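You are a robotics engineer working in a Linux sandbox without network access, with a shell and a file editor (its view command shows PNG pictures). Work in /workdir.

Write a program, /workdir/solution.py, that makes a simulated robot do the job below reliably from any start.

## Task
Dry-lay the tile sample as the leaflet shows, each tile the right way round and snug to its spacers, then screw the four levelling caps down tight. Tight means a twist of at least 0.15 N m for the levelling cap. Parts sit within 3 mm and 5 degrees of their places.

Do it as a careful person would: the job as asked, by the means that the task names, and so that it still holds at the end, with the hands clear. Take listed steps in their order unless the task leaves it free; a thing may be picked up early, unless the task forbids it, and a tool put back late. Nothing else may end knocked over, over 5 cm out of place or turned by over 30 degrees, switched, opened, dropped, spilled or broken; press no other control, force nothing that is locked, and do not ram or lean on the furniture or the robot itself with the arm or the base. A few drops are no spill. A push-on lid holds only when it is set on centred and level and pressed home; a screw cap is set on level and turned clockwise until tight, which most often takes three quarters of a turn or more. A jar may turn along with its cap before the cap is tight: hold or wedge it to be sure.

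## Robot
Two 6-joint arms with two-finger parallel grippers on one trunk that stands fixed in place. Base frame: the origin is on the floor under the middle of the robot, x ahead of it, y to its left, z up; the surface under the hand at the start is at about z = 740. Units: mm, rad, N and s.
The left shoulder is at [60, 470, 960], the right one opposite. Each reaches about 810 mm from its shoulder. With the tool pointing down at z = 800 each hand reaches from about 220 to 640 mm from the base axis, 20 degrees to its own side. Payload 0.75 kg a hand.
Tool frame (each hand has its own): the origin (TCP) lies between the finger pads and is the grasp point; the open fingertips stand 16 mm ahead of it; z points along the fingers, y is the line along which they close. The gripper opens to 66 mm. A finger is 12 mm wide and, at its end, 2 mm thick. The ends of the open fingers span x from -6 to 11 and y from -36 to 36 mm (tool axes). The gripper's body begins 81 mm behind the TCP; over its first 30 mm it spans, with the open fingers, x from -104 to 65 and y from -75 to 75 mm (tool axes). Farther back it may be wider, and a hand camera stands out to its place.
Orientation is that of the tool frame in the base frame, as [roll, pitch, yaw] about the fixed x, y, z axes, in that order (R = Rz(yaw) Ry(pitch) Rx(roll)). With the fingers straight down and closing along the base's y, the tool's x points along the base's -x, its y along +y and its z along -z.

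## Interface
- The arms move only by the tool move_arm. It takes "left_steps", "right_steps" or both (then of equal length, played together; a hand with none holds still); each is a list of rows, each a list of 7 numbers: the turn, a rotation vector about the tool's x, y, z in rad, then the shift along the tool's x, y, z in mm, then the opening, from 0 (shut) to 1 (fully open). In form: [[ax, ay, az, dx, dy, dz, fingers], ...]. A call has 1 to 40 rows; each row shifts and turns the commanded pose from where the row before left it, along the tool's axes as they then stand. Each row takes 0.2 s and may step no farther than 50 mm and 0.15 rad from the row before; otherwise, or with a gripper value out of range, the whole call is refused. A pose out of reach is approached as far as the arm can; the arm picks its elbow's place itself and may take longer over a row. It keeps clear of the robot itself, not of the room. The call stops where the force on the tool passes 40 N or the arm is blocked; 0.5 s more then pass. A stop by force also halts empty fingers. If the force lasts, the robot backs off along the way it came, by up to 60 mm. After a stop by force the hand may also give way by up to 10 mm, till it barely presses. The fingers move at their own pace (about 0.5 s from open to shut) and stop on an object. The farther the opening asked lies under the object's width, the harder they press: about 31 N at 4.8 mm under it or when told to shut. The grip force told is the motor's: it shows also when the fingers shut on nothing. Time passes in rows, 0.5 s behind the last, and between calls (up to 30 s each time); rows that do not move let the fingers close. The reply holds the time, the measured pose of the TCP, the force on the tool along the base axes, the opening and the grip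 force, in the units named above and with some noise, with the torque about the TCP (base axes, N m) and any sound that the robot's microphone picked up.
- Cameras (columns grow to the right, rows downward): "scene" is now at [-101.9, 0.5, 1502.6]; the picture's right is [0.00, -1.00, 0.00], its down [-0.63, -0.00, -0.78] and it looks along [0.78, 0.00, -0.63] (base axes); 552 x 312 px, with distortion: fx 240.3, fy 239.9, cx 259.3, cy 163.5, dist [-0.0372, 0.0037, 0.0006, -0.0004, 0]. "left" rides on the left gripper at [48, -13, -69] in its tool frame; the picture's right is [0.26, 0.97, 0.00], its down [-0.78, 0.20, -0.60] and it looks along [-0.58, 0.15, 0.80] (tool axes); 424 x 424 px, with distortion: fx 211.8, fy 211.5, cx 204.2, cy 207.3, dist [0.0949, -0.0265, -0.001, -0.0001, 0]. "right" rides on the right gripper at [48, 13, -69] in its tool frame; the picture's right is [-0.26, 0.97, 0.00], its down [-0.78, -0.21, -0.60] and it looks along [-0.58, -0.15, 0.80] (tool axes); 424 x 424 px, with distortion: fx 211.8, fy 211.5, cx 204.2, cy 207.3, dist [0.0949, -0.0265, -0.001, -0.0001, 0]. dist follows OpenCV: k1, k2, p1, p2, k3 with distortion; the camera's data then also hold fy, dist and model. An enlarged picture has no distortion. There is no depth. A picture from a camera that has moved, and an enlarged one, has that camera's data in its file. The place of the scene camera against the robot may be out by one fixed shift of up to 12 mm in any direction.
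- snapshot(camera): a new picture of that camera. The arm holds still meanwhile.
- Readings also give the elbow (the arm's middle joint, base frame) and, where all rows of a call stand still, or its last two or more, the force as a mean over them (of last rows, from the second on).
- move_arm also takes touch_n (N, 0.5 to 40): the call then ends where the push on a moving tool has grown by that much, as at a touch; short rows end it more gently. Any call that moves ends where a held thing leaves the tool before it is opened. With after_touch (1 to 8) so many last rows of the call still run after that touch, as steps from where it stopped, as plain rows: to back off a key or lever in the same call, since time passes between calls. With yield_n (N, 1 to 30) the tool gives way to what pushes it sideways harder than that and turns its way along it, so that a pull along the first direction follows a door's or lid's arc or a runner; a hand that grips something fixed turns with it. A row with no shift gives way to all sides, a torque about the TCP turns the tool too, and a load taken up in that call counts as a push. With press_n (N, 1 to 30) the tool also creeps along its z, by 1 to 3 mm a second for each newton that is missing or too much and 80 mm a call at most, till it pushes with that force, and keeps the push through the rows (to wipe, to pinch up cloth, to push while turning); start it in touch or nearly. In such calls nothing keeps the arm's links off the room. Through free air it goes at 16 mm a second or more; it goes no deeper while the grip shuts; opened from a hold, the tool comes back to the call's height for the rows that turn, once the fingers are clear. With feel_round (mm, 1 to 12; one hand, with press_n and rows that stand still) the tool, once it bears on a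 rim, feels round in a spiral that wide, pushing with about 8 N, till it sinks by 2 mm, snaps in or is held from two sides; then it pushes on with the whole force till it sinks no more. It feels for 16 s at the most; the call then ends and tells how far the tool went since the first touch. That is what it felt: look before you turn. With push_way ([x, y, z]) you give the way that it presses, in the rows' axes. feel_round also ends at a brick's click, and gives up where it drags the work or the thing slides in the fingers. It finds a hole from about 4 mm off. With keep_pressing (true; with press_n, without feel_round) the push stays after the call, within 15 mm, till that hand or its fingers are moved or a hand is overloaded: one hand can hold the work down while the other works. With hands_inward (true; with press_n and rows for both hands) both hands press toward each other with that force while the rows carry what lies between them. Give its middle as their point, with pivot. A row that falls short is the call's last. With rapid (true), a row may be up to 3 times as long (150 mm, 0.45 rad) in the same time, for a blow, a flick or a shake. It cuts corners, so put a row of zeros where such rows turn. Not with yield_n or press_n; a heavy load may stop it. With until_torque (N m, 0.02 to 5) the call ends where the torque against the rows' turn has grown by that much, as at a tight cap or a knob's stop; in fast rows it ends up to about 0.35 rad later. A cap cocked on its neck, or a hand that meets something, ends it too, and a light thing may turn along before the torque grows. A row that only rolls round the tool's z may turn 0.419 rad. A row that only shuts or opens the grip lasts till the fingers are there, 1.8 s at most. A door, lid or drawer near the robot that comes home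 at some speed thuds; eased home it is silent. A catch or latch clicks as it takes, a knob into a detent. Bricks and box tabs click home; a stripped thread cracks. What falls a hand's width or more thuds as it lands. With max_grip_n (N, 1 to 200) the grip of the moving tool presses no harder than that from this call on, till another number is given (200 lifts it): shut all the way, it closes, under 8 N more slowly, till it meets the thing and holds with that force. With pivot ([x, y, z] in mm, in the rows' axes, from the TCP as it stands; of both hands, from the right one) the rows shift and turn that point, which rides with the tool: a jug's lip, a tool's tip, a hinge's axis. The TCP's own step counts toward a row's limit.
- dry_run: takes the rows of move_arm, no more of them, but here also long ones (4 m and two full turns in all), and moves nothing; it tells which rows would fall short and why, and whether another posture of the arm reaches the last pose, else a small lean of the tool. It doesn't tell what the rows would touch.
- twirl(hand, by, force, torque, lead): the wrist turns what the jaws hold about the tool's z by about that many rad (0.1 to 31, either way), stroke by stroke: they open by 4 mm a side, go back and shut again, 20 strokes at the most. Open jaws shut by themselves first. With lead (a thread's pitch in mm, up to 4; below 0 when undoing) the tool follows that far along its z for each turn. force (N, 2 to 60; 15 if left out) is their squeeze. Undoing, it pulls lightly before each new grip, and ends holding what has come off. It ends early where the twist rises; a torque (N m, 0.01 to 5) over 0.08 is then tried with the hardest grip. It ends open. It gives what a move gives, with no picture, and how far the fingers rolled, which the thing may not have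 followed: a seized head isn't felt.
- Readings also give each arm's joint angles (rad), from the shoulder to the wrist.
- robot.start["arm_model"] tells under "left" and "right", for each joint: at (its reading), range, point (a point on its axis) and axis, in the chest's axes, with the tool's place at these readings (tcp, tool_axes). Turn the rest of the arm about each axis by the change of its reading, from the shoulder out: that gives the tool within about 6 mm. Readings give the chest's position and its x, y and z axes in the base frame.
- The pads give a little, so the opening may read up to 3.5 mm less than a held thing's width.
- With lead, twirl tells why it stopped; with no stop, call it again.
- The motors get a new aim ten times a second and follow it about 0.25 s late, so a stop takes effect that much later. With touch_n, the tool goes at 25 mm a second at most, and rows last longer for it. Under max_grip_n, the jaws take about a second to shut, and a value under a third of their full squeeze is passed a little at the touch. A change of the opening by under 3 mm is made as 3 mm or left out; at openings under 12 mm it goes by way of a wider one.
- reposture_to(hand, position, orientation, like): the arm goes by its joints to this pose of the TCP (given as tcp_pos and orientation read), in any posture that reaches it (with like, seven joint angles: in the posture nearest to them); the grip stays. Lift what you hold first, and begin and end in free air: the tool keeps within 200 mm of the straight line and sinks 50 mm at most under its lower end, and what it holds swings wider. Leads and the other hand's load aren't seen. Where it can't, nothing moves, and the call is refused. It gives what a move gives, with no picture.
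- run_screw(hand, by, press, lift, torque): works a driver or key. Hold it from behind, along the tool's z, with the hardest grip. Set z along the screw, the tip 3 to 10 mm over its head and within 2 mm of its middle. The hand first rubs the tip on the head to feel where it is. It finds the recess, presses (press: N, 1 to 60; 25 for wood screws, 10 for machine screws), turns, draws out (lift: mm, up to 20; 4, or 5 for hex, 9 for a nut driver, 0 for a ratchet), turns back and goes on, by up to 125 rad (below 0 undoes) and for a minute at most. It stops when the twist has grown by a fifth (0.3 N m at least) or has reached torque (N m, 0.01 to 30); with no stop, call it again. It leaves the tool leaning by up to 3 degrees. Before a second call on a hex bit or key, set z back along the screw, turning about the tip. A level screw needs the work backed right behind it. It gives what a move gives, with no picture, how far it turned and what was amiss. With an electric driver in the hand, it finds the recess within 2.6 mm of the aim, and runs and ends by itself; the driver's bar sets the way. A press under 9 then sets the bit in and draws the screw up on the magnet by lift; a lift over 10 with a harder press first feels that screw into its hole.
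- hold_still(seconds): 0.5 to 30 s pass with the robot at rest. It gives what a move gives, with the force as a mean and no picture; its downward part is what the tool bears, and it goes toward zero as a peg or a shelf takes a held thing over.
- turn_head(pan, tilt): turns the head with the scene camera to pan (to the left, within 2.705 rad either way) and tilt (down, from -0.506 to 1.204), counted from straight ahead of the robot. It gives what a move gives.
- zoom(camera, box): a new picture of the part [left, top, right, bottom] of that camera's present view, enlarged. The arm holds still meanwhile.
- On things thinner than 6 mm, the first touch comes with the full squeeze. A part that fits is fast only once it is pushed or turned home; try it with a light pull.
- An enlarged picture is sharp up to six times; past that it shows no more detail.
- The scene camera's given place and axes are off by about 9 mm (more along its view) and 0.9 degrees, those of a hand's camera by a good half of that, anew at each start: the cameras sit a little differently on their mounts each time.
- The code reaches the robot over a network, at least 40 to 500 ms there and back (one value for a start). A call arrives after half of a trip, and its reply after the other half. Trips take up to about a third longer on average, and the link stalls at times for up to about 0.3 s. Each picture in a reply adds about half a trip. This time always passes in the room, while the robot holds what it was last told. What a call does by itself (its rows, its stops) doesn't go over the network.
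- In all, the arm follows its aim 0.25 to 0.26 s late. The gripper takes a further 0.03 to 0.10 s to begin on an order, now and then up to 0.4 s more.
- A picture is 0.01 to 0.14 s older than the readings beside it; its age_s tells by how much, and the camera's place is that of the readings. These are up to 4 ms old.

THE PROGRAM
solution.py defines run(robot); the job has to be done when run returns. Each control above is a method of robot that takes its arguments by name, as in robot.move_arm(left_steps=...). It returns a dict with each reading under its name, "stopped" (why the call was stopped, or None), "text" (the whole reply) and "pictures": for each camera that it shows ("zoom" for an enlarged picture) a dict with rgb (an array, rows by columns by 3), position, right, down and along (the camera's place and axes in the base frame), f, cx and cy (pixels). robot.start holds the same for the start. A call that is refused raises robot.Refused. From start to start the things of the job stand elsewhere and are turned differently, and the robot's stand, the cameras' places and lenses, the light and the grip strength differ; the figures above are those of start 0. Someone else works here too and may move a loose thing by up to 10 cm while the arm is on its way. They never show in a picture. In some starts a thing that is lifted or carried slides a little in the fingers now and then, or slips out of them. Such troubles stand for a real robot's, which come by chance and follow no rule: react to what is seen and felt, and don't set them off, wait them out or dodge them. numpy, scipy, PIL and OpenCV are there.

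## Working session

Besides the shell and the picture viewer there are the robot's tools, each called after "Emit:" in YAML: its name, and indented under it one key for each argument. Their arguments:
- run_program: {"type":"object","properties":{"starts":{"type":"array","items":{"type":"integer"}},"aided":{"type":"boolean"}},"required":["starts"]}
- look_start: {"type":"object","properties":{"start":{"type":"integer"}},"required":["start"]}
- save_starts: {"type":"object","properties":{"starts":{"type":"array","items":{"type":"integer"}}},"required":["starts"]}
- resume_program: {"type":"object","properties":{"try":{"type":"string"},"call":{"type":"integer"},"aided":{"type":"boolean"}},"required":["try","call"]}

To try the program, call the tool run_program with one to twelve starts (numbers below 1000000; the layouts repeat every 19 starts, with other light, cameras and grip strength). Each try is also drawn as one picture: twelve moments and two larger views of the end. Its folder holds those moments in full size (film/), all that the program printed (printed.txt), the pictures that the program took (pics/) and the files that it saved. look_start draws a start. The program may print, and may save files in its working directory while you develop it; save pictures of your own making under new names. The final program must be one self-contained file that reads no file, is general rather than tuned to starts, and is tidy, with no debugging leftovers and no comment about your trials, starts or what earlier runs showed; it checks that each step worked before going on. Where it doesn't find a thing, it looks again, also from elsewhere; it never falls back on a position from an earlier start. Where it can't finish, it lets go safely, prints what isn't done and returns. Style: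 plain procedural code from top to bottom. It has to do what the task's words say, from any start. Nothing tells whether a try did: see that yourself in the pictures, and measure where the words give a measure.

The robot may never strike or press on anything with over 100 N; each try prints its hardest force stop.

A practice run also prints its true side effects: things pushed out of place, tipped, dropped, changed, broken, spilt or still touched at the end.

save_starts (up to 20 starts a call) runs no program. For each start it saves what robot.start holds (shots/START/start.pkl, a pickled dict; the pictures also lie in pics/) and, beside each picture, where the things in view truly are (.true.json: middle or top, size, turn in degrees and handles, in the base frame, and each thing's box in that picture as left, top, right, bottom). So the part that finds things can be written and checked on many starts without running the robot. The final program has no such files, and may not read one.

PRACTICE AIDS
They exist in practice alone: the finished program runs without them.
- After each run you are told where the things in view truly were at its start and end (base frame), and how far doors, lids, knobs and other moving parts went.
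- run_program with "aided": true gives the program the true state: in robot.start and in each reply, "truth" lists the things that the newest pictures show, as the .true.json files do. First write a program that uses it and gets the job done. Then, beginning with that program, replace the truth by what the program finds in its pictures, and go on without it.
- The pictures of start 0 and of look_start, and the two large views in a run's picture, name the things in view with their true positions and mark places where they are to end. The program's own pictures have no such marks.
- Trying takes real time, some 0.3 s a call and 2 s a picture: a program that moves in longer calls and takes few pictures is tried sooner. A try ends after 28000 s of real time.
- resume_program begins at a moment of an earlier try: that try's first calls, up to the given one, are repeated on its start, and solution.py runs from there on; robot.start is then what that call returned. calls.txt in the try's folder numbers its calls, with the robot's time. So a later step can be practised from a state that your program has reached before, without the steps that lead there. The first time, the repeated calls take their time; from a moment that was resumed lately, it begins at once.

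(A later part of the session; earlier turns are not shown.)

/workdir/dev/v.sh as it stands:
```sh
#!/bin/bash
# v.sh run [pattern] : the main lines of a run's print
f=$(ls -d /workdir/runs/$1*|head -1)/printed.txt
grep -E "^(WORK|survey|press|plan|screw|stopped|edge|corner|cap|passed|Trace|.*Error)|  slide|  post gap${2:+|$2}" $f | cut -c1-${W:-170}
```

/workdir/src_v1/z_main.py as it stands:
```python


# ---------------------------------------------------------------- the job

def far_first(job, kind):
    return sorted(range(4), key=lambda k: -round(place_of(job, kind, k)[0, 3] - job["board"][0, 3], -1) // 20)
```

```bash
cd /workdir && cat src/g_slide.py
```

```text
# ---------------------------------------------------------------- sliding a tile home

PRESS_N, DRAG_N, FRICTION_RADIUS = 15.5, 6.3, 34.0
GENTLE_N, HARDEST_N, PULL_N = 4.8, 9.5, 4.0
SPACER_TIP_X = 10.0 - TILE_HALF
ENTRY_TILT = 2.5 * DEG


def exert(arm, G, wrench, still=1):
    """Commands a true pose in which the fingertips exert a wrench."""
    q = joints_to_read(arm, G)
    torques = jacobian(arm["hand"], q, LOW_TIP).T @ wrench
    if send(arm, [aim_for(arm, q + lead(arm, q, arm["way"]) + torques / STIFFNESS)], still):
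        raise Trouble("the %s arm was stopped: %s" % (arm["hand"], arm["reply"]["stopped"]))


def set_ways(arm, G, onward):
    """Notes which way each joint has to turn from pose G onward."""
    dq = joints_to_read(arm, onward) - joints_to_read(arm, G)
    arm["way"] = np.where(abs(dq) > 0.04 * DEG, np.sign(dq), arm["way"])


def rocking_torque(arm):
    """The torque about the heading by which the tile pushes harder on one fingertip than on the other, in N mm."""
    M, force, torque = true_pose(arm), arm["reply"][arm["hand"] + "_force"], arm["reply"][arm["hand"] + "_ft_torque"]
    return (1000 * np.array(torque) - np.cross(M[:3, :3] @ LOW_TIP, force)) @ rot_z(heading_of(M))[:, 0]


def drag(arm, hold, goal, homing, step=2.0):
    """Drags the pressed tile towards a pose till it is there or stuck.

    Away from its shoulder the arm is stiff and is led by position; across that it is soft and is led by force.
    Against the spacers (homing) the stiff way may not run ahead. Both fingertips are kept equally loaded.
    """
    M = true_pose(arm)
    now = M @ hold["grip"]
    to_tool = inv(now) @ tool_at(apply(M, LOW_TIP), leaning(heading_of(M), hold["lean"]), LOW_TIP)
    origin, yaw = now[:2, 3].copy(), yaw_of(now)
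    length, turn = norm(goal[:2, 3] - origin), wrap(yaw_of(goal) - yaw)
    along = (goal[:2, 3] - origin) / length
    across = np.array([-along[1], along[0]])
    stiff, soft = rot_z(bearing(arm["hand"], origin))[:2, :2].T
    J = jacobian(arm["hand"], joints_for(arm["hand"], arm["read"]), LOW_TIP)[:3]
    spring = stiff @ inv(J / STIFFNESS @ J.T)[:2, :2] @ stiff
    friction, ahead, stuck = DRAG_N if homing else GENTLE_N, 0, 0
    for _ in range(int(2 * length / step) + 20):
        moved = now[:2, 3] - origin
        done = moved @ along
        if done > length - 0.8 or stuck > (6 if homing else 14):
            break
        ahead = min(max(ahead, done) + step, done + 4, length)
        xy = origin + along * ahead
        if homing and abs(along @ soft) > 0.25:
            xy += stiff * (along @ stiff) * min(0, moved @ soft / (along @ soft) + 1 / abs(along @ soft) - ahead)
        turn_due = np.clip(wrap(yaw + turn * min(1, 1.4 * ahead / length) - yaw_of(now)), -2.5 * DEG, 2.5 * DEG)
        way = np.r_[along - across * np.clip(moved @ across / 6, -0.6, 0.6), FRICTION_RADIUS * turn_due / 2.5]
        way /= norm(way)
        target = flat(*xy, hold["z"], yaw_of(now) + 0.5 * turn_due)
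        set_ways(arm, target @ to_tool, flat(*(xy + 2 * along), hold["z"], yaw_of(now) + turn_due) @ to_tool)
        outward = arm["way"][1]
        force = stiff * (DRAG_N * (way[:2] @ stiff) + hold["pull"] - 2 * outward) + soft * friction * (way[:2] @ soft)
        torque = hold["rock"] * rot_z(heading_of(M))[:, 0] + UP * DRAG_N * FRICTION_RADIUS * way[2]
        hold["wrench"] = np.r_[force, 1.5 * outward - PRESS_N, torque]
        exert(arm, target @ to_tool, hold["wrench"])
        before, now = now, true_pose(arm) @ hold["grip"]
        miss = xy - now[:2, 3]
        hold["pull"] = np.clip(hold["pull"] + np.clip(0.6 * spring * (miss @ stiff), -3, 3), -10, 16)
        hold["rock"] = np.clip(hold["rock"] + 0.3 * rocking_torque(arm), -500, 500)
        friction += (0.08 if abs(along @ soft) > 0.93 and not homing else 0.15) * np.clip(miss @ soft, -6, 4) * np.clip(2 * along @ soft, -1, 1)
        friction = np.clip(friction, DRAG_N if homing else 2.5, HARDEST_N)
        stuck = stuck + 1 if norm(now[:2, 3] - before[:2, 3]) < 0.3 else 0
        if TRACE: B = rot_z(bearing(arm["hand"], now[:3, 3])).T; note("     at", offset_of(hold["place"], now) * [1, 1, 57.3], "pull %.1f fr %.1f" % (hold["pull"], friction), "F", B @ arm["reply"][arm["hand"] + "_force"], "M %.0f" % hold["wrench"][5], "rock %.0f %.0f roll %.2f" % (hold["rock"], rocking_torque(arm), true_pose(arm)[2, 1] / DEG))  #DEV
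    if stuck or homing:
        hold["pull"] = (hold["pull"] + PULL_N) / 2


def snugness(offset):
    """Under 1 where a tile is as snug as it should be."""
    return max(norm(offset[:2]) / 1.2, abs(offset[2]) / (1.6 * DEG))


def edge_goal(offset):
    """Where to drag an edge tile next. It gets between its two spacer tips a little turned, one front corner first."""
    x, y, yaw = offset
    side = -np.sign(yaw) if abs(yaw) > DEG else np.sign(y) or 1
    first, second = apply(flat(x, y, 0, yaw), [(-TILE_HALF, way * side * TILE_HALF, 0) for way in (-1, 1)])
    depth, gap = SPACER_TIP_X - first[0], side * first[1] + TILE_HALF
    staging = np.array([15, side * 3.5, -side * ENTRY_TILT])
    if SPACER_TIP_X - second[0] > 1.5 or (depth > 0 and abs(gap) < 1.3):
        if abs(yaw) > 4.5 * DEG:
            return np.array([x + 11, 0.3 * y, 0.3 * yaw])
        if depth > 8.5 and abs(yaw) > 2 * DEG:
            return np.array([8.0, 0, -0.3 * yaw])
        return np.array([-2.5, 0, -0.3 * yaw])
    if depth > -1.5 and 0 < gap < 20 and abs(yaw) < 6 * DEG:
        return np.array([x - 1.5 - max(0.0, -depth), y - side * (gap + 1), -side * ENTRY_TILT])
    if depth > -2.5:
        return np.array([x + depth + 6, y, yaw + np.clip(staging[2] - yaw, -2 * DEG, 2 * DEG)])
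    if gap > 56 or gap < -25:
        return np.array([max(17 + TILE_HALF * np.sin(abs(yaw)), min(x, 24)), np.sign(y) * (45 if gap > 0 else 15), yaw])
    if abs(yaw) > 4.5 * DEG and abs(y) < 18:
        return staging + ((14, 0, 0) if x < 22 else 0)
    if not -0.5 < gap < 9 or depth < -9:
        return staging + (TILE_HALF * np.sin(abs(yaw)), 0, 0)
    return np.array([x + depth - 3, y - side * (gap - 2), -side * ENTRY_TILT])


def corner_goal(offset):
    """Where to drag a corner tile next. It has to come in clear of its neighbours, and square."""
    x, y, yaw = offset
    clear = 3 + TILE_HALF * abs(np.sin(yaw))
    if min(x, y) < clear - 4 and max(x, y) > 8:
        return np.array([max(x + 1, clear + 2), max(y + 1, clear + 2), 0])
    if max(x, y) > 16:
        return np.array([clear + 3, clear + 3, 0])
    if abs(yaw) > 1.4 * DEG:
        return np.array([x + 7, y + 7, 0]) if max(x, y) < 7 else np.array([2, 2, 0])
    left = np.maximum([x, y], 0.05)
    return np.r_[np.minimum([x, y], 0) - 2.5 * left / norm(left) - 0.6, 0]


def next_goal(kind, offset, farthest):
    step = (edge_goal if kind == "edge" else corner_goal)(offset) - offset
    return offset + step * min(1, farthest / norm(step[:2]))


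def lies_aside(kind, offset):
    return kind == "edge" and abs(offset[1]) > 15


def path_ahead(kind, offset):
    """The offsets that a tile is to pass under one press: till it is in front of its place, or from there till it is in."""
    path, aside = [offset], lies_aside(kind, offset)
    while len(path) < 24 and (lies_aside(kind, path[-1] * 1.3) if aside else norm(path[-1][:2]) > 9):
        path.append(next_goal(kind, path[-1], 6))
    return path if aside else path + [path[-1] * (0.7, 0, 0.7), np.array([-2.0, -2.0 * (kind == "corner"), 0])]


def slide_home(job, tile):
    """Presses two fingertips on a tile that lies by its place and slides it in, looking after each stretch."""
    kind, home = tile["kind"], place_of(job, tile["kind"], tile["place"])
    path = path_ahead(kind, offset_of(home, tile["pose"]))
    arm, opening, grip = plan_press(job, tile, [home @ flat(x, y, 0, yaw) for x, y, yaw in path])
    prisms = obstacles(job, tile, FACE_Z)
    work_with(job, arm)
    arm["opening"] = opening
    travel(job, arm, shift(0, 0, 14) @ tile["pose"] @ inv(grip), still=3)
    seen = look_at(job, arm, kind, tile["pose"], 5)
    if seen is None or norm(seen[:2, 3] - tile["pose"][:2, 3]) > 7 or abs(offset_of(tile["pose"], seen)[2]) > 6 * DEG:
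        raise Trouble("the tile does not lie as expected")
    tile["pose"] = levelled(seen)
    G = tile["pose"] @ inv(grip)
    settle(arm, shift(0, 0, 8) @ G, 1.5, 4.0, 1.0 * DEG, tries=4)
    follow(arm, straight(true_pose(arm), G, 3), 1, np.zeros(6))
    hold = {"pull": PULL_N, "rock": 0.0, "z": seen[2, 3], "lean": np.arccos(-G[2, 2]), "wrench": np.array([0, 0, -PRESS_N, 0, 0, 0])}
    exert(arm, true_pose(arm), hold["wrench"])
    for _ in range(14):
        pic, camera = tile_picture(job, arm)
        seen = measure(pic, camera, kind, tile["pose"], 4)
        if seen is None:
            break
        tile["pose"] = flat(*seen[:2, 3], hold["z"], yaw_of(seen))
        place = board_in(job, pic, camera, tile) @ inv(job["board"]) @ home
        offset = offset_of(place, seen)
        hold["grip"] = inv(true_pose(arm)) @ tile["pose"]
        hold["place"] = place  #DEV
        margin = rim_margin(hold["grip"], opening)
        for farthest in (14 if norm(offset[:2]) < 35 else 25, 10, 7, 4):
            x, y, yaw = next_goal(kind, offset, farthest)
            goal = flat(*apply(place, (x, y, 0))[:2], hold["z"], yaw_of(place) + yaw)
            G = goal @ inv(hold["grip"])
            room = clearance(moved_balls(G, hand_balls(arm["hand"], opening)), prisms) if can_reach(arm, G) else -np.inf
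            if room > 1:
                break
        note("  slide", kind, tile["place"], offset * [1, 1, 57.3], "slip", difference(grip, hold["grip"])[[0, 1, 5]] * [1, 1, 57.3], "rim %.0f room %.0f" % (margin, room), "t %.0f" % arm["reply"]["clock"], np.array([x, y, yaw * 57.3]) if snugness(offset) >= 0.7 else "snug")  #DEV
        if snugness(offset) < 0.7 or margin < 2.5 or room <= 1:
            break
        if opening < 40 and lies_aside(kind, path[0]) and not lies_aside(kind, offset):
            break
        drag(arm, hold, goal, homing=min(x, y if kind == "corner" else x) < 0)
        tile["pose"] = levelled(true_pose(arm) @ hold["grip"])
    G = true_pose(arm)
    for share in (0.5, 0.0):
        exert(arm, G, share * hold["wrench"] * (0.6, 0.6, 1, 0, 0, 0), 0)
    rise(arm, 14)
```

```bash
cd /workdir && cat src/h_cap.py src/z_main.py
```

```text
# ---------------------------------------------------------------- putting a cap on and screwing it down

TIGHT_NM, SEAT_PUSH = 0.36, np.array([0, 0, -3.0, 0, 0, 0])


def put_on_post(job, arm, grip, goal):
    """Lowers the held cap over a post till it rests on the thread, starts it there and lets go."""
    cap = arm["held"]
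    travel(job, arm, shift(0, 0, POST_TOP + 8) @ goal @ inv(grip), still=3)
    for aside in ((0, 0), (0, 0), (1.5, 0), (-1.5, 0), (0, 1.5), (0, -1.5)):
        check_hold(arm, *hand_picture(arm, apply(true_pose(arm) @ cap["in_tool"], (0, 0, -CAP_HEIGHT / 2)), 45))
        seat = apply(board_in(job, *hand_picture(arm)) @ inv(job["board"]), goal[:3, 3]) + (*aside, 0)
        mouth = apply(cap["in_tool"], (0, 0, -CAP_HEIGHT))

        def tool_for(gap, turn=0.0):
            return flat(seat[0], seat[1], seat[2] + gap, yaw_of(goal) + turn) @ inv(cap["in_tool"])

        def gap_now():
            return apply(true_pose(arm), mouth)[2] + CAP_HEIGHT - seat[2]

        if not can_reach(arm, tool_for(THREAD_START)):
            raise Trouble("the cap has turned too far in the fingers")
        settle(arm, tool_for(POST_TOP + 3.5), 0.6, 1.8, 1.0 * DEG, mouth)
        follow(arm, [tool_for(POST_TOP - down) for down in range(-2, 10, 2)], 2, np.zeros(6))
        note("  post gap %.1f" % gap_now(), apply(true_pose(arm), mouth)[:2] - seat[:2])  #DEV
        if gap_now() < POST_TOP - 4:
            follow(arm, [tool_for(gap) for gap in np.arange(POST_TOP - 10, THREAD_START - 4, -2)], 2, SEAT_PUSH)
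            note("  post gap %.1f" % gap_now(), apply(true_pose(arm), mouth)[:2] - seat[:2])  #DEV
            if gap_now() < THREAD_START + 2.5:
                turns = [turn for turn in np.arange(-5, -31, -5) * DEG if can_reach(arm, tool_for(THREAD_START, turn))]
                follow(arm, [tool_for(THREAD_START - 2, turn) for turn in turns], 1, SEAT_PUSH)
                return let_go(job, arm, shift(0, 0, THREAD_START) @ goal)
        go_to(arm, tool_for(POST_TOP + 8), 5, still=3)
    raise Trouble("the cap did not go on to its post")


def twist_of(arm):
    """The torque with which the cap holds against a clockwise turn."""
    return arm["reply"][arm["hand"] + "_ft_torque"][2]


def screw_down(job, cap):
    """Turns a cap that sits on its post clockwise, stroke by stroke, till it is tight on two grips in a row."""
    gap = max(0.0, cap_gap(cap["pose"]))
    _, arm, grip, _ = cap_endings(job, cap["place"], cap)[0]
    _, first, last = stroke_for(job, arm, cap, place_of(job, "cap", cap["place"])[:3, 3], grip)
    note("screw", cap["place"], arm["hand"], "gap %.1f stroke %.0f" % (gap, (first - last) / DEG), "lean %.0f" % (np.arccos(-grip[2, 2]) / DEG))  #DEV
    work_with(job, arm)
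    arm["opening"] = OPEN_TO_LEAVE["cap"]
    start = flat(*cap["pose"][:3, 3], (first + last) / 2)
    travel(job, arm, shift(0, 0, 26) @ start @ inv(grip), still=3)
    seen = look_at(job, arm, "cap", start, 3, 0.005)
    if seen is None or norm(seen[:3, 3] - start[:3, 3]) > 6:
        raise Trouble("the cap does not sit on its post")
    seat = seen[:3, 3] - (0, 0, gap)
    to_go, turned, stops = gap / THREAD_PITCH * 2 * np.pi, 0.0, 0

    def tool_for(heading):
        return flat(*seat + (0, 0, max(0.0, gap - turned / (2 * np.pi) * THREAD_PITCH)), heading) @ inv(grip)

    heading = yaw_of(start)
    go_to(arm, tool_for(heading), 6)
    while stops < 2 and turned < to_go + 2 * np.pi:
        back = np.linspace(heading, first, 2 + int((first - heading) / (8 * DEG)))[1:]
        follow(arm, [tool_for(h) for h in back], 1, np.zeros(6))
        settle(arm, tool_for(first), 2.2, 1.8, 2 * DEG, tries=3)
        set_fingers(arm, 0, 1)
        if not holds(arm, "cap"):
            raise Trouble("the fingers did not get hold of the cap")
        heading, twist = first, 0.0
        if turned + first - last < to_go - 150 * DEG:
            follow(arm, [tool_for(h) for h in np.linspace(first, last, 2 + int((first - last) / (8 * DEG)))[1:]], 1, SEAT_PUSH)
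            heading, twist = last, twist_of(arm)
        while heading > last + 1.5 * DEG and twist < TIGHT_NM:
            heading -= (5 if twist < 0.17 else 2) * DEG
            follow(arm, [tool_for(heading)], 1, SEAT_PUSH)
            twist = twist_of(arm)
            if TRACE: note("      %.0f %.2f" % ((first - heading) / DEG, twist))  #DEV
        turned += first - heading
        stops = stops + 1 if twist >= TIGHT_NM and (stops == 0 or first - heading < 20 * DEG) else int(twist >= TIGHT_NM)
        note("  stroke %.0f turned %.0f twist %.2f width %.1f" % ((first - heading) / DEG, turned / DEG, twist, arm["width"]), miss_of(arm, tool_for(heading))[:3])  #DEV
        set_fingers(arm, OPEN_TO_LEAVE["cap"], 1)
    rise(arm, CAP_HEIGHT)
    if stops < 2:
        raise Trouble("the cap did not get tight")
    job["tight"].add(cap["place"])


# ---------------------------------------------------------------- the job

KINDS = ("edge", "corner", "cap")
ATTEMPTS, LOOSEST = 10, 1.9


def places(job):
    """All places in the leaflet's order; of each kind the far ones first."""
    return [(kind, k) for kind in KINDS
            for k in sorted(range(4), key=lambda k: -round((place_of(job, kind, k)[0, 3] - job["board"][0, 3]) / 25))]


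def is_done(job, kind, k):
    """Whether the last survey shows a place done; a tile that has passed once is judged more leniently."""
    part = part_at(job, kind, k)
    if part is None:
        return False
    if kind == "cap":
        return k in job["tight"] and cap_gap(part["pose"]) < 1.5
    slack = LOOSEST if (kind, k) in job["passed"] else min(LOOSEST, 0.85 + 0.15 * job["attempts"][kind, k])
    return snugness(offset_of(place_of(job, kind, k), part["pose"])) < slack


def work_on(job, kind, k):
    part = part_at(job, kind, k)
    if part is None:
        part, arm, grip, start, goal, arrives = plan_move(job, kind, k)
        take(job, arm, part, grip, start)
        (put_on_post if arrives and kind == "cap" else put_down)(job, arm, grip, goal)
        if not arrives:
            return
        part["place"] = k
        save_job(job, "down_%s%d_%d" % (kind, k, job["attempts"][kind, k]))  #DEV
    (screw_down if kind == "cap" else slide_home)(job, part)


def free_hands(job):
    """After a mishap: puts back what is still held, opens the fingers and lifts them."""
    for arm in job["arms"].values():
        part = arm["held"]
        if part is not None and holds(arm, part["kind"]):
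            rise(arm, 15)
            put_down(job, arm, part["grip"], part["from"])
        elif true_pose(arm)[2, 3] < FACE_Z + 100:
            arm["held"] = None
            set_fingers(arm, max(arm["opening"], arm["width"] + 8))
            rise(arm, 35)


def set_up(job):
    for arm in job["arms"].values():
        follow(arm, swing(arm["hand"], arm["read"], pose(leaning(0.0, 0.0), (310, -470 * SIDE[arm["hand"]], 960))))
    find_board(job)
    survey(job)
    for arm in job["arms"].values():
        calibrate(job, arm)
        park(job, arm)


def lay_sample(job):
    while True:
        survey(job)
        save_job(job, "cycle%d" % sum(job["attempts"].values()))  #DEV
        job["passed"] = {place for place in places(job) if is_done(job, *place)}
        place = next((place for place in places(job) if place not in job["passed"]), None)
        if place is None or job["attempts"][place] >= ATTEMPTS or place[0] == STOP_AT:
            return
        job["attempts"][place] += 1
        note("WORK", place, job["attempts"][place])  #DEV
        try:
            work_on(job, *place)
        except Trouble as trouble:
            print("%s %d: %s" % (*place, trouble))
            free_hands(job)


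def run(robot):
    job = {"robot": robot, "arms": {hand: new_arm(robot, hand) for hand in SIDE}, "parts": [],
           "attempts": collections.Counter(), "passed": set(), "tight": set()}
    set_up(job)
    lay_sample(job)
    print("passed", sorted(job["passed"]), dict(job["attempts"]))
```

```bash
cd /workdir && cat dev/devhead.py dev/r1.py dev/roll.py dev/pulls.py dev/fitfr.py dev/lg.py; ls dev runs; ls runs/029*
```

```text
import pickle, os, time
np.set_printoptions(precision=2, suppress=True, linewidth=220)
def note(*a): print(*a)
LOG = []
def save_job(job, name):
    d = {k: v for k, v in job.items() if k not in ("robot", "arms")}
    d["arms"] = {h: {k: v for k, v in a.items() if k != "robot"} for h, a in job["arms"].items()}
    pickle.dump(d, open(name + ".pkl", "wb"))
    pickle.dump(LOG, open("log.pkl", "wb"))
    print("saved", name, "at clock", max(a["reply"]["clock"] for a in job["arms"].values()))
def load_job(robot, path):
    job = pickle.load(open(path, "rb")); job["robot"] = robot
    for a in job["arms"].values(): a["robot"] = robot
    return job
_take_reply = take_reply
def take_reply(arm, reply):
    LOG.append((arm["hand"], arm["aim"].copy(), {k: v for k, v in reply.items() if k not in ("pictures", "truth")}))
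    return _take_reply(arm, reply)
def state(arm, tag=""):
    r = arm["reply"]; h = arm["hand"]; M = true_pose(arm)
    print(tag, "t", r["clock"], "tip", apply(M, TIP), "F", np.array(r[h + "_force"]), "T", np.array(r[h + "_ft_torque"]), "w", r[h + "_grip_width"], r[h + "_finger_force"])
TRACE, STOP_AT = False, None
TRACE, STOP_AT = True, None
ATTEMPTS = 3
def run(robot):
    job = load_job(robot, "/workdir/runs/025_start0/cycle13.pkl")
    job.update(attempts=collections.Counter())
    try:
        lay_sample(job)
    finally:
        print("\n" * 3000)
import sys,glob,pickle
exec("".join(open(f).read() for f in sorted(glob.glob('src/[a-h]_*.py'))))
np.set_printoptions(precision=2, suppress=True, linewidth=220)
run,t0,t1=sys.argv[1],float(sys.argv[2]),float(sys.argv[3])
d=glob.glob(f'runs/{run}*')[0]
L=pickle.load(open(d+'/log.pkl','rb')); job=pickle.load(open(sorted(glob.glob(d+'/cycle*.pkl'))[0],'rb'))
for hand,aim,r in L:
    if t0<=r['clock']<=t1:
        M=true_pose(job['arms'][hand],reading_of(r,hand))
        h=np.arctan2(-M[0,1],M[1,1]); F=np.array(r[hand+'_force']); T=np.array(r[hand+'_ft_torque'])*1000
        Tt=T-np.cross(M[:3,:3]@LOW_TIP,F); B=rot_z(h).T
        print("%.0f"%r['clock'],"roll %5.2f head %6.1f lean %.1f z %.1f"%(np.arcsin(M[2,1])/DEG,h/DEG,np.arccos(-M[2,2])/DEG,apply(M,LOW_TIP)[2]),"F",(B@F).round(1),"M",(B@Tt).round(0))
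import re,sys,glob,numpy as np
num=r'-?\d+\.?\d*'
for run in sys.argv[1:]:
    L=open(glob.glob(f'runs/{run}*/printed.txt')[0]).read().split('\n')
    hand=None; cur=None; out=[]
    for l in L:
        if l.startswith('press plan'): hand=l.split()[2]; lean=re.findall(num,l)[0]
        if l.startswith('  slide'):
            v=re.findall(r'\[([^\]]*)\]',l); 
            if len(v)<3: cur=None; continue
            a=np.array(v[0].split(),float); g=np.array(v[2].split(),float); k=int(l.split()[2])
            cur=dict(kind=l.split()[1],k=k,hand=hand,lean=lean,a=a,g=g,rows=[]); out.append(cur)
        if l.startswith('     at') and cur is not None:
            cur['rows'].append([float(x) for x in re.findall(num,l)])
    for c in out:
        d=c['g'][:2]-c['a'][:2]
        if np.hypot(*c['g'][:2])<4 or len(c['rows'])<2 or np.hypot(*d)<7: continue
        th=c['k']*np.pi/2; R=np.array([[np.cos(th),-np.sin(th)],[np.sin(th),np.cos(th)]])
        p=np.array([540,20])+R@(np.array([61,0 if c['kind']=='edge' else 61])+c['a'][:2]); r=p-np.array([60,470 if c['hand']=='left' else -470]); dist=np.hypot(*r); r/=dist
        u=R@d/np.hypot(*d); rows=np.array(c['rows']); t=np.array([-r[1],r[0]])
        e=R@(rows[-1,:2]-c['g'][:2])
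        print("%s %-5s %s%d lean %s d %3.0f ur %5.2f ut %5.2f n %2d pull %5.1f..%5.1f fr %.1f  Fr %5.1f Ft %5.1f N %4.1f  err r %4.1f t %4.1f"%(run,c['hand'],c['kind'][0],c['k'],c['lean'],dist,u@r,u@t,len(rows),rows[0,3],rows[-1,3],rows[-1,4],*rows[1:,5:8].mean(0),e@r,e@t))
import sys,glob,pickle
exec("".join(open(f).read() for f in sorted(glob.glob('src/[a-h]_*.py'))))
np.set_printoptions(precision=2, suppress=True, linewidth=220)
rows=[]
for run in sys.argv[1:]:
  for d in glob.glob(f'runs/{run}*'):
    L=pickle.load(open(d+'/log.pkl','rb')); job=pickle.load(open(sorted(glob.glob(d+'/cycle*.pkl'),key=lambda f:int(f.split('cycle')[1][:-4]))[-1],'rb'))
    for (h0,a0,r0),(hand,aim,r) in zip(L,L[1:]):
        if h0!=hand or r['stopped'] or r[hand+'_finger_force']>3: continue
        arm=job['arms'][hand]
        M0,M=true_pose(arm,reading_of(r0,hand)),true_pose(arm,reading_of(r,hand))
        p0,p=apply(M0,LOW_TIP),apply(M,LOW_TIP)
        if abs(p[2]-FACE_Z)>2.5 or abs(p0[2]-FACE_Z)>2.5 or r[hand+'_force'][2]<3 or r0[hand+'_force'][2]<3: continue
        B=rot_z(bearing(hand,p)).T; v=B@(p-p0)
        if norm(v[:2])<1.3 or abs(v[0])<0.9: continue
        q=joints_for(hand,reading_of(r,hand)); c=joints_for(hand,aim); q0=joints_for(hand,reading_of(r0,hand))
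        F=np.array(r[hand+'_force']); T=np.array(r[hand+'_ft_torque'])*1000
        tau=-jacobian(hand,q,np.zeros(3)).T@np.r_[F,T]
        J=jacobian(hand,q,LOW_TIP)[:3]
        u=v[:2]/norm(v[:2])
        rows.append(dict(run=d,hand=hand,q=q,lead=c-q,tau=tau,J=B@J,u=u,F=B@F,lean=np.arccos(-M[2,2])/DEG,out=norm(p[:2]-shoulder(hand)[:2]),dq=q-q0,sag=arm['sag']))
pickle.dump(rows,open('dev/rows.pkl','wb')); print(len(rows))
for sign in (1,-1):
  for lo,hi in ((20,27),(27,33),(33,37),(37,40.5),(40.5,45)):
    R=[r for r in rows if r['u'][0]*sign>0.3 and lo<r['lean']<=hi]
    if len(R)<3: continue
    o=[]
    for r in R:
        w=np.r_[0.45*r['u'],-1]; jt=r['J'].T@w
        N5=(r['tau'][4]-65*np.sign(r['dq'][4]))/jt[4]
        Nt=(abs(r['F'][1])-0.4)/abs(r['u'][1])/0.45 if abs(r['u'][1])>0.4 else np.nan
        N=np.nanmean([N5 if sign<0 else np.nan,Nt]) if (sign<0 or Nt==Nt) else np.nan
        o.append([r['out'],r['F'][2],N5,Nt,*((r['tau']-jt*N)/STIFFNESS/DEG)[[1,2,4]],*((r['lead']-jt*N/STIFFNESS)/DEG)[[1,2,4]],*((r['lead']-r['tau']/STIFFNESS)/DEG)[[1,2,4]],*np.sign(r['dq'][[1,2,4]])])
    o=np.array(o); print(sign,lo,len(R),"out,Nr,N5,Nt",np.nanmedian(o[:,:4],0),"fric",np.nanmedian(o[:,4:7],0),"lead0",np.nanmedian(o[:,7:10],0),"+-",np.nanstd(o[:,7:10],0),"sag",np.nanmedian(o[:,10:13],0),o[:,13:].mean(0))
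print([ (r['hand'],r['sag']/DEG) for r in rows[::90]])
import sys,glob,pickle
exec("".join(open(f).read() for f in sorted(glob.glob('src/[a-h]_*.py'))))
np.set_printoptions(precision=2, suppress=True, linewidth=220)
run,t0,t1=sys.argv[1],float(sys.argv[2]),float(sys.argv[3])
L=pickle.load(open(glob.glob(f'runs/{run}*/log.pkl')[0],'rb'))
for hand,aim,r in L:
    if t0<=r['clock']<=t1:
        q=joints_for(hand,reading_of(r,hand)); c=joints_for(hand,aim)
        print("%.1f"%r['clock'],hand[0],"q",q/DEG,"lead",(c-q)/DEG,"tip",apply(reading_of(r,hand),LOW_TIP).round(1),"F",r[hand+'_force'],r['stopped'] and 'STOP' or '')
dev:
callat.sh
common.py
devhead.py
e2.py
e3.py
e4.py
e5.py
ex.py
fitfr.py
k1.py
k2.py
kin.py
lg.py
m1.py
m2.py
m3.py
m4.py
m5.py
m6.py
m7.py
m8.py
m9.py
mont.py
n1.py
n2.py
p1.py
p2.py
p3.py
pulls.py
q10.py
q11.py
q12.py
q2.py
q3.py
q4.py
q5.py
q6.py
q7.py
q8.py
q9.py
r1.py
r2.py
roll.py
rows.pkl
v.sh
vis.py

runs:
002_start1
003_start0
004_start0
005_start0
006_start0
006_start3
007_start3
008_start0
009_start0
010_start0
011_start0
012_start0
013_start0
014_start0
015_start0
016_start0
017_start0
018_start0
019_start0
020_start0
021_start0
022_start0
023_start0
024_start0
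025_start0
026_start0
027_start0
028_start0
029_start0
029_start7
runs/029_start0:
calls.txt
cycle0.pkl
cycle1.pkl
cycle2.pkl
cycle3.pkl
cycle4.pkl
cycle5.pkl
down_edge0_1.pkl
film
film.png
log.pkl
pics
printed.txt
solution.py

runs/029_start7:
calls.txt
cycle0.pkl
cycle1.pkl
cycle10.pkl
cycle11.pkl
cycle12.pkl
cycle13.pkl
cycle2.pkl
cycle3.pkl
cycle4.pkl
cycle5.pkl
cycle6.pkl
cycle7.pkl
cycle8.pkl
cycle9.pkl
down_cap0_1.pkl
down_corner0_1.pkl
down_corner1_1.pkl
down_corner2_1.pkl
down_corner3_1.pkl
down_edge0_1.pkl
down_edge1_1.pkl
down_edge2_1.pkl
down_edge3_1.pkl
film
film.png
log.pkl
pics
printed.txt
solution.py
```

View /workdir/start0/pics/000_scene.png

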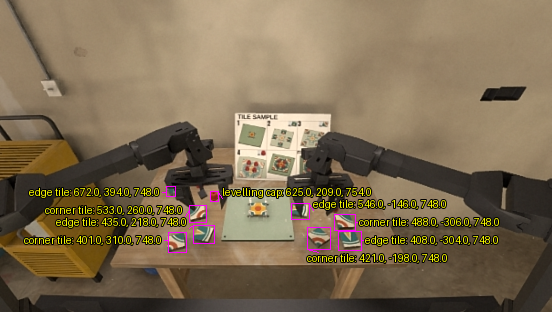

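```bash
cd /workdir && W=200 dev/v.sh 029_start0 "     at" | head -230
```

```text
survey EEEEKKKKCCCC min share 1.00
survey EEEEKKKKCCCC min share 1.00
WORK ('edge', 0) 1
plan edge 0 cost 45.5 of 43.2 left arrives [422.97 209.33]
press plan left ([(42, -20, 20, -16, 6)], 0) cost 45.2
  slide edge 0 [11.06 92.78 -1.75] slip [ 1.49 -3.19 -0.26] rim 3 room 73 t 188 [16.87 92.78 -2.5 ]
     at [12.19 92.64 -2.29] pull 4.7 fr 4.9 F [-16.2   -4.08  21.1 ] M -18 rock -11 -38 roll 0.56
     at [13.92 92.24 -2.2 ] pull 5.3 fr 5.1 F [-11.87  -4.76  20.3 ] M -9 rock -88 -256 roll 0.68
     at [16.74 92.08 -1.97] pull 5.0 fr 5.1 F [-12.79  -4.63  19.5 ] M -15 rock -76 39 roll 0.64
  slide edge 0 [16.02 92.15 -1.68] slip [ 1.08 -3.69  0.01] rim 2 room 49 t 192 [16.99 67.17 -1.68]
survey EEEEKKKKCCCC min share 1.00 e0(15.3 93.8 -2.0)
WORK ('edge', 0) 2
press plan left ([(42, -20, 13, -16, 6)], 0) cost 45.5
  slide edge 0 [15.09 92.88 -1.85] slip [ 0.26 -0.69  0.65] rim 7 room 51 t 223 [16.57 67.92 -1.85]
     at [15.3  93.15 -1.56] pull 5.2 fr 5.1 F [-2.96  6.2  17.7 ] M 0 rock 15 50 roll 0.04
     at [15.34 92.79 -1.54] pull 7.2 fr 5.5 F [-11.2    4.64  18.8 ] M -15 rock 62 155 roll -0.05
     at [15.18 90.14 -1.55] pull 8.1 fr 5.7 F [-8.97  5.76 15.8 ] M -16 rock 42 -65 roll 0.24
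     at [15.68 86.31 -1.58] pull 7.7 fr 5.7 F [-9.63  4.68 17.9 ] M -15 rock 33 -29 roll 0.11
     at [16.09 85.49 -1.5 ] pull 7.9 fr 5.9 F [-14.68   4.61  18.  ] M -14 rock 79 152 roll -0.03
     at [16.34 84.59 -1.44] pull 8.7 fr 6.2 F [-10.08   4.97  17.5 ] M -18 rock 45 -113 roll -0.04
     at [14.67 77.68 -1.89] pull 8.0 fr 5.7 F [-7.73  5.45 15.2 ] M -21 rock 33 -41 roll 0.24
     at [15.66 74.07 -1.81] pull 7.5 fr 5.5 F [-10.5    4.46  17.1 ] M 2 rock 37 14 roll 0.43
     at [16.06 73.21 -1.71] pull 8.3 fr 5.6 F [-13.12   4.68  18.2 ] M -2 rock 48 38 roll 0.19
     at [17.2  71.05 -1.44] pull 8.2 fr 5.8 F [-13.47   4.29  16.8 ] M -7 rock 77 96 roll 0.24
     at [17.52 69.53 -1.48] pull 8.2 fr 6.0 F [-10.45   4.84  17.2 ] M -21 rock 119 141 roll 0.14
     at [17.52 69.32 -1.48] pull 8.2 fr 6.3 F [-7.59  5.64 18.  ] M -19 rock 119 -1 roll 0.14
     at [17.66 68.76 -1.61] pull 7.7 fr 6.5 F [-7.06  4.55 16.1 ] M -19 rock 159 132 roll 0.32
  slide edge 0 [17.16 68.01 -1.9 ] slip [ 0.41 -1.2   0.23] rim 7 room 35 t 240 [17.96 45.   -1.9 ]
     at [17.66 64.48 -2.32] pull 6.4 fr 4.6 F [-4.3   5.28 17.4 ] M -0 rock 134 -84 roll 0.66
     at [17.96 64.06 -2.07] pull 6.8 fr 4.9 F [-13.43   3.75  19.4 ] M 21 rock 169 118 roll 0.52
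     at [18.38 63.23 -1.94] pull 7.7 fr 5.3 F [-8.58  4.54 18.9 ] M 9 rock 138 -104 roll 0.32
     at [18.65 62.36 -1.8 ] pull 8.6 fr 5.8 F [-11.23   6.32  19.2 ] M 2 rock 123 -51 roll 0.48
     at [18.96 59.76 -1.66] pull 8.2 fr 6.1 F [-10.21   6.55  16.7 ] M -5 rock 106 -56 roll 0.45
     at [18.67 58.87 -1.81] pull 8.8 fr 6.5 F [-9.57  6.51 16.7 ] M -12 rock 141 116 roll 0.28
     at [15.66 51.36 -2.21] pull 8.4 fr 5.9 F [-5.87  5.35 16.3 ] M -4 rock 129 -38 roll 0.24
     at [16.88 47.48 -2.36] pull 8.0 fr 5.6 F [-14.44   2.39  17.1 ] M 15 rock 147 61 roll 0.60
     at [18.75 44.63 -2.04] pull 6.8 fr 5.6 F [-14.75   3.27  17.3 ] M 23 rock 162 48 roll 0.63
  slide edge 0 [18.37 45.96 -2.52] slip [ 0.18 -0.61  0.17] rim 7 room 16 t 252 [17.14 20.99 -2.51]
     at [18.42 45.64 -2.76] pull 7.8 fr 5.0 F [-13.04   4.82  17.9 ] M 0 rock 180 60 roll 0.66
     at [18.78 42.27 -2.98] pull 7.4 fr 5.1 F [-14.02   3.4   19.  ] M 13 rock 211 104 roll 0.55
     at [19.55 40.5  -2.93] pull 6.5 fr 5.3 F [-10.74   4.51  18.8 ] M 24 rock 189 -71 roll 0.61
     at [19.55 40.02 -3.03] pull 6.4 fr 5.7 F [-12.74   4.99  18.6 ] M 21 rock 226 121 roll 0.53
     at [19.6  40.03 -2.78] pull 7.6 fr 6.3 F [-13.03   6.03  20.1 ] M 25 rock 241 53 roll 0.33
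     at [15.7  32.58 -3.24] pull 7.1 fr 5.7 F [-7.92  5.74 16.5 ] M 13 rock 222 -65 roll 0.40
     at [16.86 28.96 -3.16] pull 6.8 fr 5.5 F [-15.85   2.66  17.6 ] M 35 rock 225 12 roll 0.97
     at [17.07 28.34 -3.09] pull 8.0 fr 5.6 F [-9.84  4.72 17.9 ] M 33 rock 210 -51 roll 0.91
     at [17.85 25.26 -3.  ] pull 7.8 fr 5.7 F [-13.99   4.6   18.  ] M 29 rock 219 28 roll 0.70
     at [18.04 23.94 -2.84] pull 7.8 fr 5.9 F [-14.73   4.38  17.5 ] M 25 rock 218 -0 roll 0.90
     at [17.96 21.   -3.  ] pull 7.0 fr 6.0 F [-11.95   5.16  17.6 ] M 17 rock 246 92 roll 0.56
  slide edge 0 [17.76 22.02 -2.46] slip [-0.04  0.14  0.43] rim 8 room 7 t 266 [16.62  8.07 -2.49]
     at [17.79 20.58 -2.92] pull 7.3 fr 4.9 F [-11.58   4.04  17.1 ] M -0 rock 240 -19 roll 0.85
     at [17.95 19.62 -2.89] pull 7.9 fr 5.1 F [-11.25   3.78  19.6 ] M 23 rock 229 -39 roll 0.75
     at [18.33 17.96 -2.97] pull 8.3 fr 5.4 F [-15.46   4.36  19.1 ] M 21 rock 231 9 roll 0.64
     at [18.31 13.55 -3.35] pull 6.9 fr 5.5 F [-13.65   4.88  17.7 ] M 24 rock 266 117 roll 0.71
     at [18.3  13.34 -3.25] pull 6.9 fr 5.8 F [-5.03  5.7  18.8 ] M 42 rock 255 -37 roll 0.70
     at [18.25 12.84 -3.15] pull 7.8 fr 6.3 F [-8.61  6.91 18.1 ] M 37 rock 241 -48 roll 0.52
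     at [18.24 10.9  -3.  ] pull 7.8 fr 6.7 F [-5.23  6.7  17.6 ] M 33 rock 226 -50 roll 0.17
     at [14.84  4.97 -3.43] pull 7.1 fr 6.2 F [-2.22  7.65 16.  ] M 25 rock 155 -235 roll 0.37
  slide edge 0 [14.8   5.48 -2.81] slip [-0.41  0.74  0.91] rim 9 room 1 t 277 [11.63  3.04 -2.66]
survey EEEEKKKKCCCC min share 1.00 e0(15.0 4.8 -2.8)
WORK ('edge', 0) 3
press plan left ([(42, -6, 50, 0, 0)], 0) cost 19.0
  slide edge 0 [14.85  4.63 -3.02] slip [ 0.01 -0.09 -0.29] rim 10 room 13 t 310 [ 8.49  0.43 -2.5 ]
     at [ 8.    5.08 -3.08] pull 7.0 fr 4.6 F [16.74  6.69 12.3 ] M 10 rock 33 111 roll -0.32
     at [ 8.31  4.74 -2.63] pull 10.0 fr 4.9 F [-1.35  5.93 12.5 ] M 25 rock 20 -43 roll -0.16
     at [ 1.6  -6.1  -3.06] pull 11.5 fr 4.6 F [2.92 5.62 9.4 ] M 6 rock -14 -116 roll -0.16
  slide edge 0 [ 6.89 -1.11 -8.23] slip [ 4.91  5.17 -5.44] rim 3 room 8 t 314 [19.85 -1.11 -6.23]
     at [11.14 -3.15 -8.06] pull 8.5 fr 4.8 F [-10.16  -4.74  16.2 ] M 22 rock -108 -314 roll 0.23
     at [13.07 -2.64 -7.2 ] pull 7.3 fr 5.0 F [-10.53  -5.68  18.2 ] M 55 rock -149 -134 roll -0.08
     at [14.48 -2.69 -6.69] pull 6.6 fr 5.2 F [-14.58  -4.77  19.4 ] M 36 rock -157 -27 roll -0.15
     at [16.17 -2.72 -6.35] pull 6.2 fr 5.5 F [-14.53  -4.97  19.2 ] M 22 rock -166 -32 roll -0.17
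     at [16.66 -2.85 -6.21] pull 7.2 fr 6.0 F [-15.5   -5.52  20.5 ] M 6 rock -173 -23 roll -0.18
     at [17.25 -2.93 -6.19] pull 8.3 fr 6.4 F [-13.99  -6.07  17.8 ] M -1 rock -203 -100 roll -0.01
     at [18.97 -2.59 -6.15] pull 7.9 fr 6.7 F [-6.49 -7.04 16.9 ] M -2 rock -300 -323 roll 0.24
     at [20.27 -2.18 -5.77] pull 6.5 fr 6.8 F [-9.11 -7.65 15.3 ] M -4 rock -267 109 roll -0.11
  slide edge 0 [19.2  -1.4  -6.01] slip [ 4.07  4.84 -5.72] rim 3 room -inf t 325 [22.78  0.39 -4.73]
survey EEEEKKKKCCCC min share 1.00 e0(19.7 -1.3 -6.1)
WORK ('edge', 0) 4
press plan left ([(42, -6, 43, -8, -6)], 0) cost 30.1
  slide edge 0 [20.28 -1.69 -6.36] slip [ 2.04  0.16 -0.23] rim 3 room 6 t 355 [29.   3.5 -2.5]
     at [20.2  -2.05 -6.22] pull 4.6 fr 5.0 F [ 9.9  -4.48 17.4 ] M 52 rock -44 -148 roll 0.09
     at [21.02 -1.52 -5.52] pull 5.7 fr 5.2 F [ 4.84 -3.91 18.7 ] M 86 rock -116 -238 roll -0.01
     at [21.42 -1.22 -4.74] pull 6.9 fr 5.5 F [ 5.42 -4.46 17.8 ] M 79 rock -143 -91 roll -0.11
     at [22.18 -1.26 -4.25] pull 7.6 fr 5.8 F [-6.82 -5.57 17.6 ] M 57 rock -164 -69 roll -0.16
     at [23.36 -0.35 -3.7 ] pull 8.2 fr 6.0 F [-4.64 -7.24 16.3 ] M 50 rock -171 -23 roll -0.20
     at [24.57  0.43 -3.06] pull 8.9 fr 6.2 F [-14.14  -6.92  18.2 ] M 58 rock -162 32 roll -0.15
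     at [31.56  6.72 -2.08] pull 8.4 fr 5.7 F [-11.29  -6.55  17.5 ] M 28 rock -195 -112 roll 0.01
  slide edge 0 [29.3   8.81 -2.79] slip [ 1.07  0.67 -0.83] rim 4 room 14 t 365 [16.41  3.5  -2.5 ]
     at [25.18 10.62 -2.1 ] pull 11.4 fr 4.9 F [16.51  4.88 11.3 ] M 3 rock -85 367 roll -0.72
     at [17.04 -1.06 -3.14] pull 12.6 fr 4.3 F [9.77 4.71 8.5 ] M -24 rock -45 132 roll -0.63
  slide edge 0 [18.   -3.03 -3.59] slip [ 0.95  0.44 -1.28] rim 4 room 13 t 368 [16.81  3.5  -2.5 ]
     at [16.37  0.02 -3.27] pull 14.8 fr 4.8 F [16.25 -3.32  8.1 ] M 23 rock -64 -62 roll -0.10
     at [16.71  1.88 -2.81] pull 14.9 fr 4.9 F [13.82 -3.42  8.2 ] M 38 rock -123 -198 roll 0.15
     at [16.86  2.42 -2.42] pull 14.0 fr 5.0 F [10.67 -3.72  8.1 ] M 16 rock -143 -65 roll -0.00
     at [16.96  3.36 -2.3 ] pull 13.7 fr 5.0 F [14.56 -2.31  9.1 ] M -4 rock -176 -111 roll -0.00
  slide edge 0 [ 18.31   4.07 -10.22] slip [ 1.99  0.53 -9.25] rim 6 room 8 t 374 [29.   3.5 -2.5]
     at [24.62  3.29 -8.61] pull 10.7 fr 4.5 F [-15.07  -1.54  13.  ] M 93 rock -134 141 roll -0.46
     at [29.6   2.96 -6.74] pull 7.7 fr 4.3 F [-14.54  -1.81  15.2 ] M 109 rock -93 136 roll -0.40
  slide edge 0 [26.54  2.28 -8.08] slip [  0.39  -0.6  -10.45] rim 8 room 2 t 377 [16.59  3.33 -3.27]
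     at [22.34  4.37 -7.25] pull 10.7 fr 4.8 F [-2.6  3.3 14.3] M 65 rock -46 157 roll -0.45
     at [19.96  4.54 -5.51] pull 12.4 fr 5.0 F [16.13  3.88  9.8 ] M 106 rock 26 240 roll -0.72
     at [19.4   4.34 -4.21] pull 11.6 fr 5.3 F [15.7   4.57  8.2 ] M 98 rock 92 220 roll -0.84
     at [15.28  3.35 -4.03] pull 13.1 fr 5.1 F [16.31  4.66  9.6 ] M 46 rock 125 107 roll -0.30
  slide edge 0 [16.15  2.33  1.42] slip [ 0.29 -0.15 -5.08] rim 6 room 1 t 382 [15.85 -1.66  2.16]
     at [15.54 -4.94  1.3 ] pull 10.1 fr 4.2 F [-14.88   5.45  15.  ] M 26 rock 149 83 roll -0.39
  slide edge 0 [15.02 -4.91  1.3 ] slip [ 0.08 -0.08 -5.02] rim 6 room -2 t 384 [11.42 -3.16  1.89]
survey EEEEKKKKCCCC min share 1.00 e0(14.8 -5.2 1.2)
WORK ('edge', 0) 5
press plan left ([(42, 0, 43, -8, 0)], 0) cost 23.5
  slide edge 0 [15.4  -5.53  1.29] slip [ 1.46 -1.26 -0.09] rim 6 room 11 t 415 [ 7.65 -1.34  2.5 ]
     at [ 9.79 -2.13  1.48] pull 7.0 fr 4.8 F [20.12  1.55 14.1 ] M 19 rock 7 24 roll -0.22
     at [5.56 1.71 2.13] pull 10.0 fr 4.8 F [15.19  2.86 12.8 ] M 50 rock 33 87 roll -0.26
  slide edge 0 [6.52 1.74 5.24] slip [ 2.29 -1.22  3.01] rim 5 room 7 t 418 [17.52  0.52  1.57]
     at [11.14 -1.05  4.54] pull 7.0 fr 4.8 F [-10.97  -3.16  14.9 ] M -46 rock -21 -180 roll 0.22
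     at [12.62 -1.9   2.85] pull 5.4 fr 5.2 F [-15.92  -4.75  18.1 ] M -104 rock -95 -249 roll 0.24
     at [13.05 -2.27  1.99] pull 5.2 fr 5.8 F [-6.08 -5.97 17.8 ] M -56 rock -123 -93 roll -0.04
     at [14.21 -2.23  1.6 ] pull 5.9 fr 6.4 F [-13.42  -7.98  18.6 ] M -18 rock -109 48 roll -0.08
     at [15.13 -2.13  1.32] pull 6.1 fr 7.0 F [-11.03  -8.17  18.1 ] M -2 rock -91 58 roll -0.15
     at [22.22  4.19  2.16] pull 4.6 fr 6.1 F [-4.81 -6.43 15.9 ] M 11 rock -183 -307 roll 0.20
  slide edge 0 [22.    6.09  5.23] slip [ 2.24 -0.67  5.99] rim 5 room 10 t 426 [15.  -3.5  2.5]
     at [21.55  7.4   5.45] pull 6.3 fr 5.0 F [-8.74  7.32 16.6 ] M -32 rock -104 266 roll -0.55
     at [21.54  6.95  5.32] pull 7.7 fr 5.3 F [-15.87   5.59  18.8 ] M -60 rock -31 242 roll -0.54
     at [19.99  1.84  4.65] pull 6.4 fr 5.2 F [ 2.16  5.84 15.3 ] M -60 rock 45 253 roll -0.47
     at [19.59  1.31  4.05] pull 5.4 fr 5.3 F [-1.8   6.05 15.4 ] M -73 rock 65 66 roll -0.21
     at [17.88 -0.09  3.18] pull 5.1 fr 5.4 F [-2.53  6.89 16.6 ] M -73 rock 72 23 roll -0.07
     at [17.21 -0.24  2.96] pull 5.4 fr 5.6 F [-6.51  6.02 16.5 ] M -34 rock 103 103 roll -0.17
     at [16.91 -0.55  2.85] pull 5.9 fr 5.9 F [-1.05  6.83 16.3 ] M -23 rock 123 68 roll -0.16
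     at [16.74 -1.    2.77] pull 6.2 fr 6.2 F [-12.84   7.61  19.3 ] M -18 rock 143 66 roll -0.24
     at [16.55 -1.1   2.77] pull 6.6 fr 6.4 F [ 0.27  8.35 17.3 ] M -13 rock 142 -3 roll -0.24
     at [16.41 -1.4   2.76] pull 6.9 fr 6.6 F [-5.99  8.16 17.6 ] M -13 rock 115 -90 roll -0.02
     at [16.19 -1.99  2.89] pull 7.0 fr 6.7 F [ 5.01  8.31 15.7 ] M -13 rock 121 18 roll -0.05
     at [  9.86 -10.45   1.74] pull 6.4 fr 6.4 F [ 2.02  6.81 15.5 ] M -19 rock 161 135 roll -0.34
  slide edge 0 [  9.58 -10.62   2.12] slip [2.06 0.75 6.46] rim 5 room 11 t 442 [8.08 2.09 2.5 ]
     at [ 6.84 -6.23  1.61] pull 9.4 fr 4.8 F [10.32 -3.36 12.5 ] M 4 rock 46 -385 roll 0.49
     at [ 6.84 -4.15  1.87] pull 11.2 fr 5.0 F [14.16 -6.   10.  ] M 37 rock -22 -227 roll 0.28
     at [ 6.93 -3.24  2.19] pull 11.7 fr 5.3 F [11.03 -5.15  8.6 ] M 30 rock -82 -198 roll 0.25
     at [ 7.03 -2.74  2.25] pull 10.6 fr 5.7 F [13.53 -6.83  8.7 ] M 15 rock -112 -101 roll 0.04
     at [11.75  7.35  2.98] pull 12.1 fr 4.8 F [12.89 -4.22 10.  ] M 12 rock -199 -288 roll 0.16
  slide edge 0 [13.1   7.33  3.58] slip [ 3.   -0.96  6.93] rim 4 room 1 t 449 [17.1   7.33  2.65]
     at [21.1   8.39  4.01] pull 9.1 fr 4.1 F [-1.22 -3.08 11.2 ] M -33 rock -250 -171 roll 0.11
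  slide edge 0 [21.68  8.05  4.07] slip [ 3.57 -1.21  6.92] rim 3 room 9 t 451 [17.06 -3.5   2.5 ]
     at [22.08  4.41  4.27] pull 6.4 fr 4.7 F [-6.38  6.14 15.9 ] M -18 rock -157 310 roll -0.78
     at [21.66  4.31  3.98] pull 5.3 fr 4.9 F [-7.51  5.46 15.4 ] M -53 rock -69 294 roll -0.57
     at [21.35  4.19  3.67] pull 5.2 fr 5.2 F [ 3.08  6.32 17.1 ] M -57 rock -5 213 roll -0.46
     at [20.92  3.66  3.43] pull 5.4 fr 5.5 F [-6.67  6.16 17.1 ] M -47 rock 30 115 roll -0.18
     at [20.61  3.01  3.1 ] pull 5.6 fr 5.8 F [-1.67  7.32 16.1 ] M -41 rock 47 58 roll -0.16
     at [20.3   2.58  3.03] pull 6.0 fr 6.0 F [-2.78  6.15 15.8 ] M -30 rock 80 110 roll -0.24
     at [19.9   2.44  3.01] pull 6.9 fr 6.3 F [-10.97   8.3   17.7 ] M -26 rock 104 81 roll -0.23
     at [19.87  1.9   2.93] pull 7.5 fr 6.6 F [-12.38   7.64  17.5 ] M -25 rock 141 123 roll -0.32
     at [19.67  1.37  2.72] pull 8.1 fr 6.9 F [-9.39  7.79 17.7 ] M -21 rock 118 -79 roll -0.22
     at [  8.92 -14.05   1.51] pull 7.1 fr 6.6 F [-5.9   6.53 14.4 ] M -11 rock 168 166 roll -0.19
  slide edge 0 [  9.78 -14.91   1.61] slip [ 4.96 -0.46  7.21] rim 2 room 13 t 464 [ 8.53 -0.96  2.35]
survey EEEEKKKKCCCC min share 0.97 e0(10.9 -15.9 1.9)
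passed [] {('edge', 0): 5}
```

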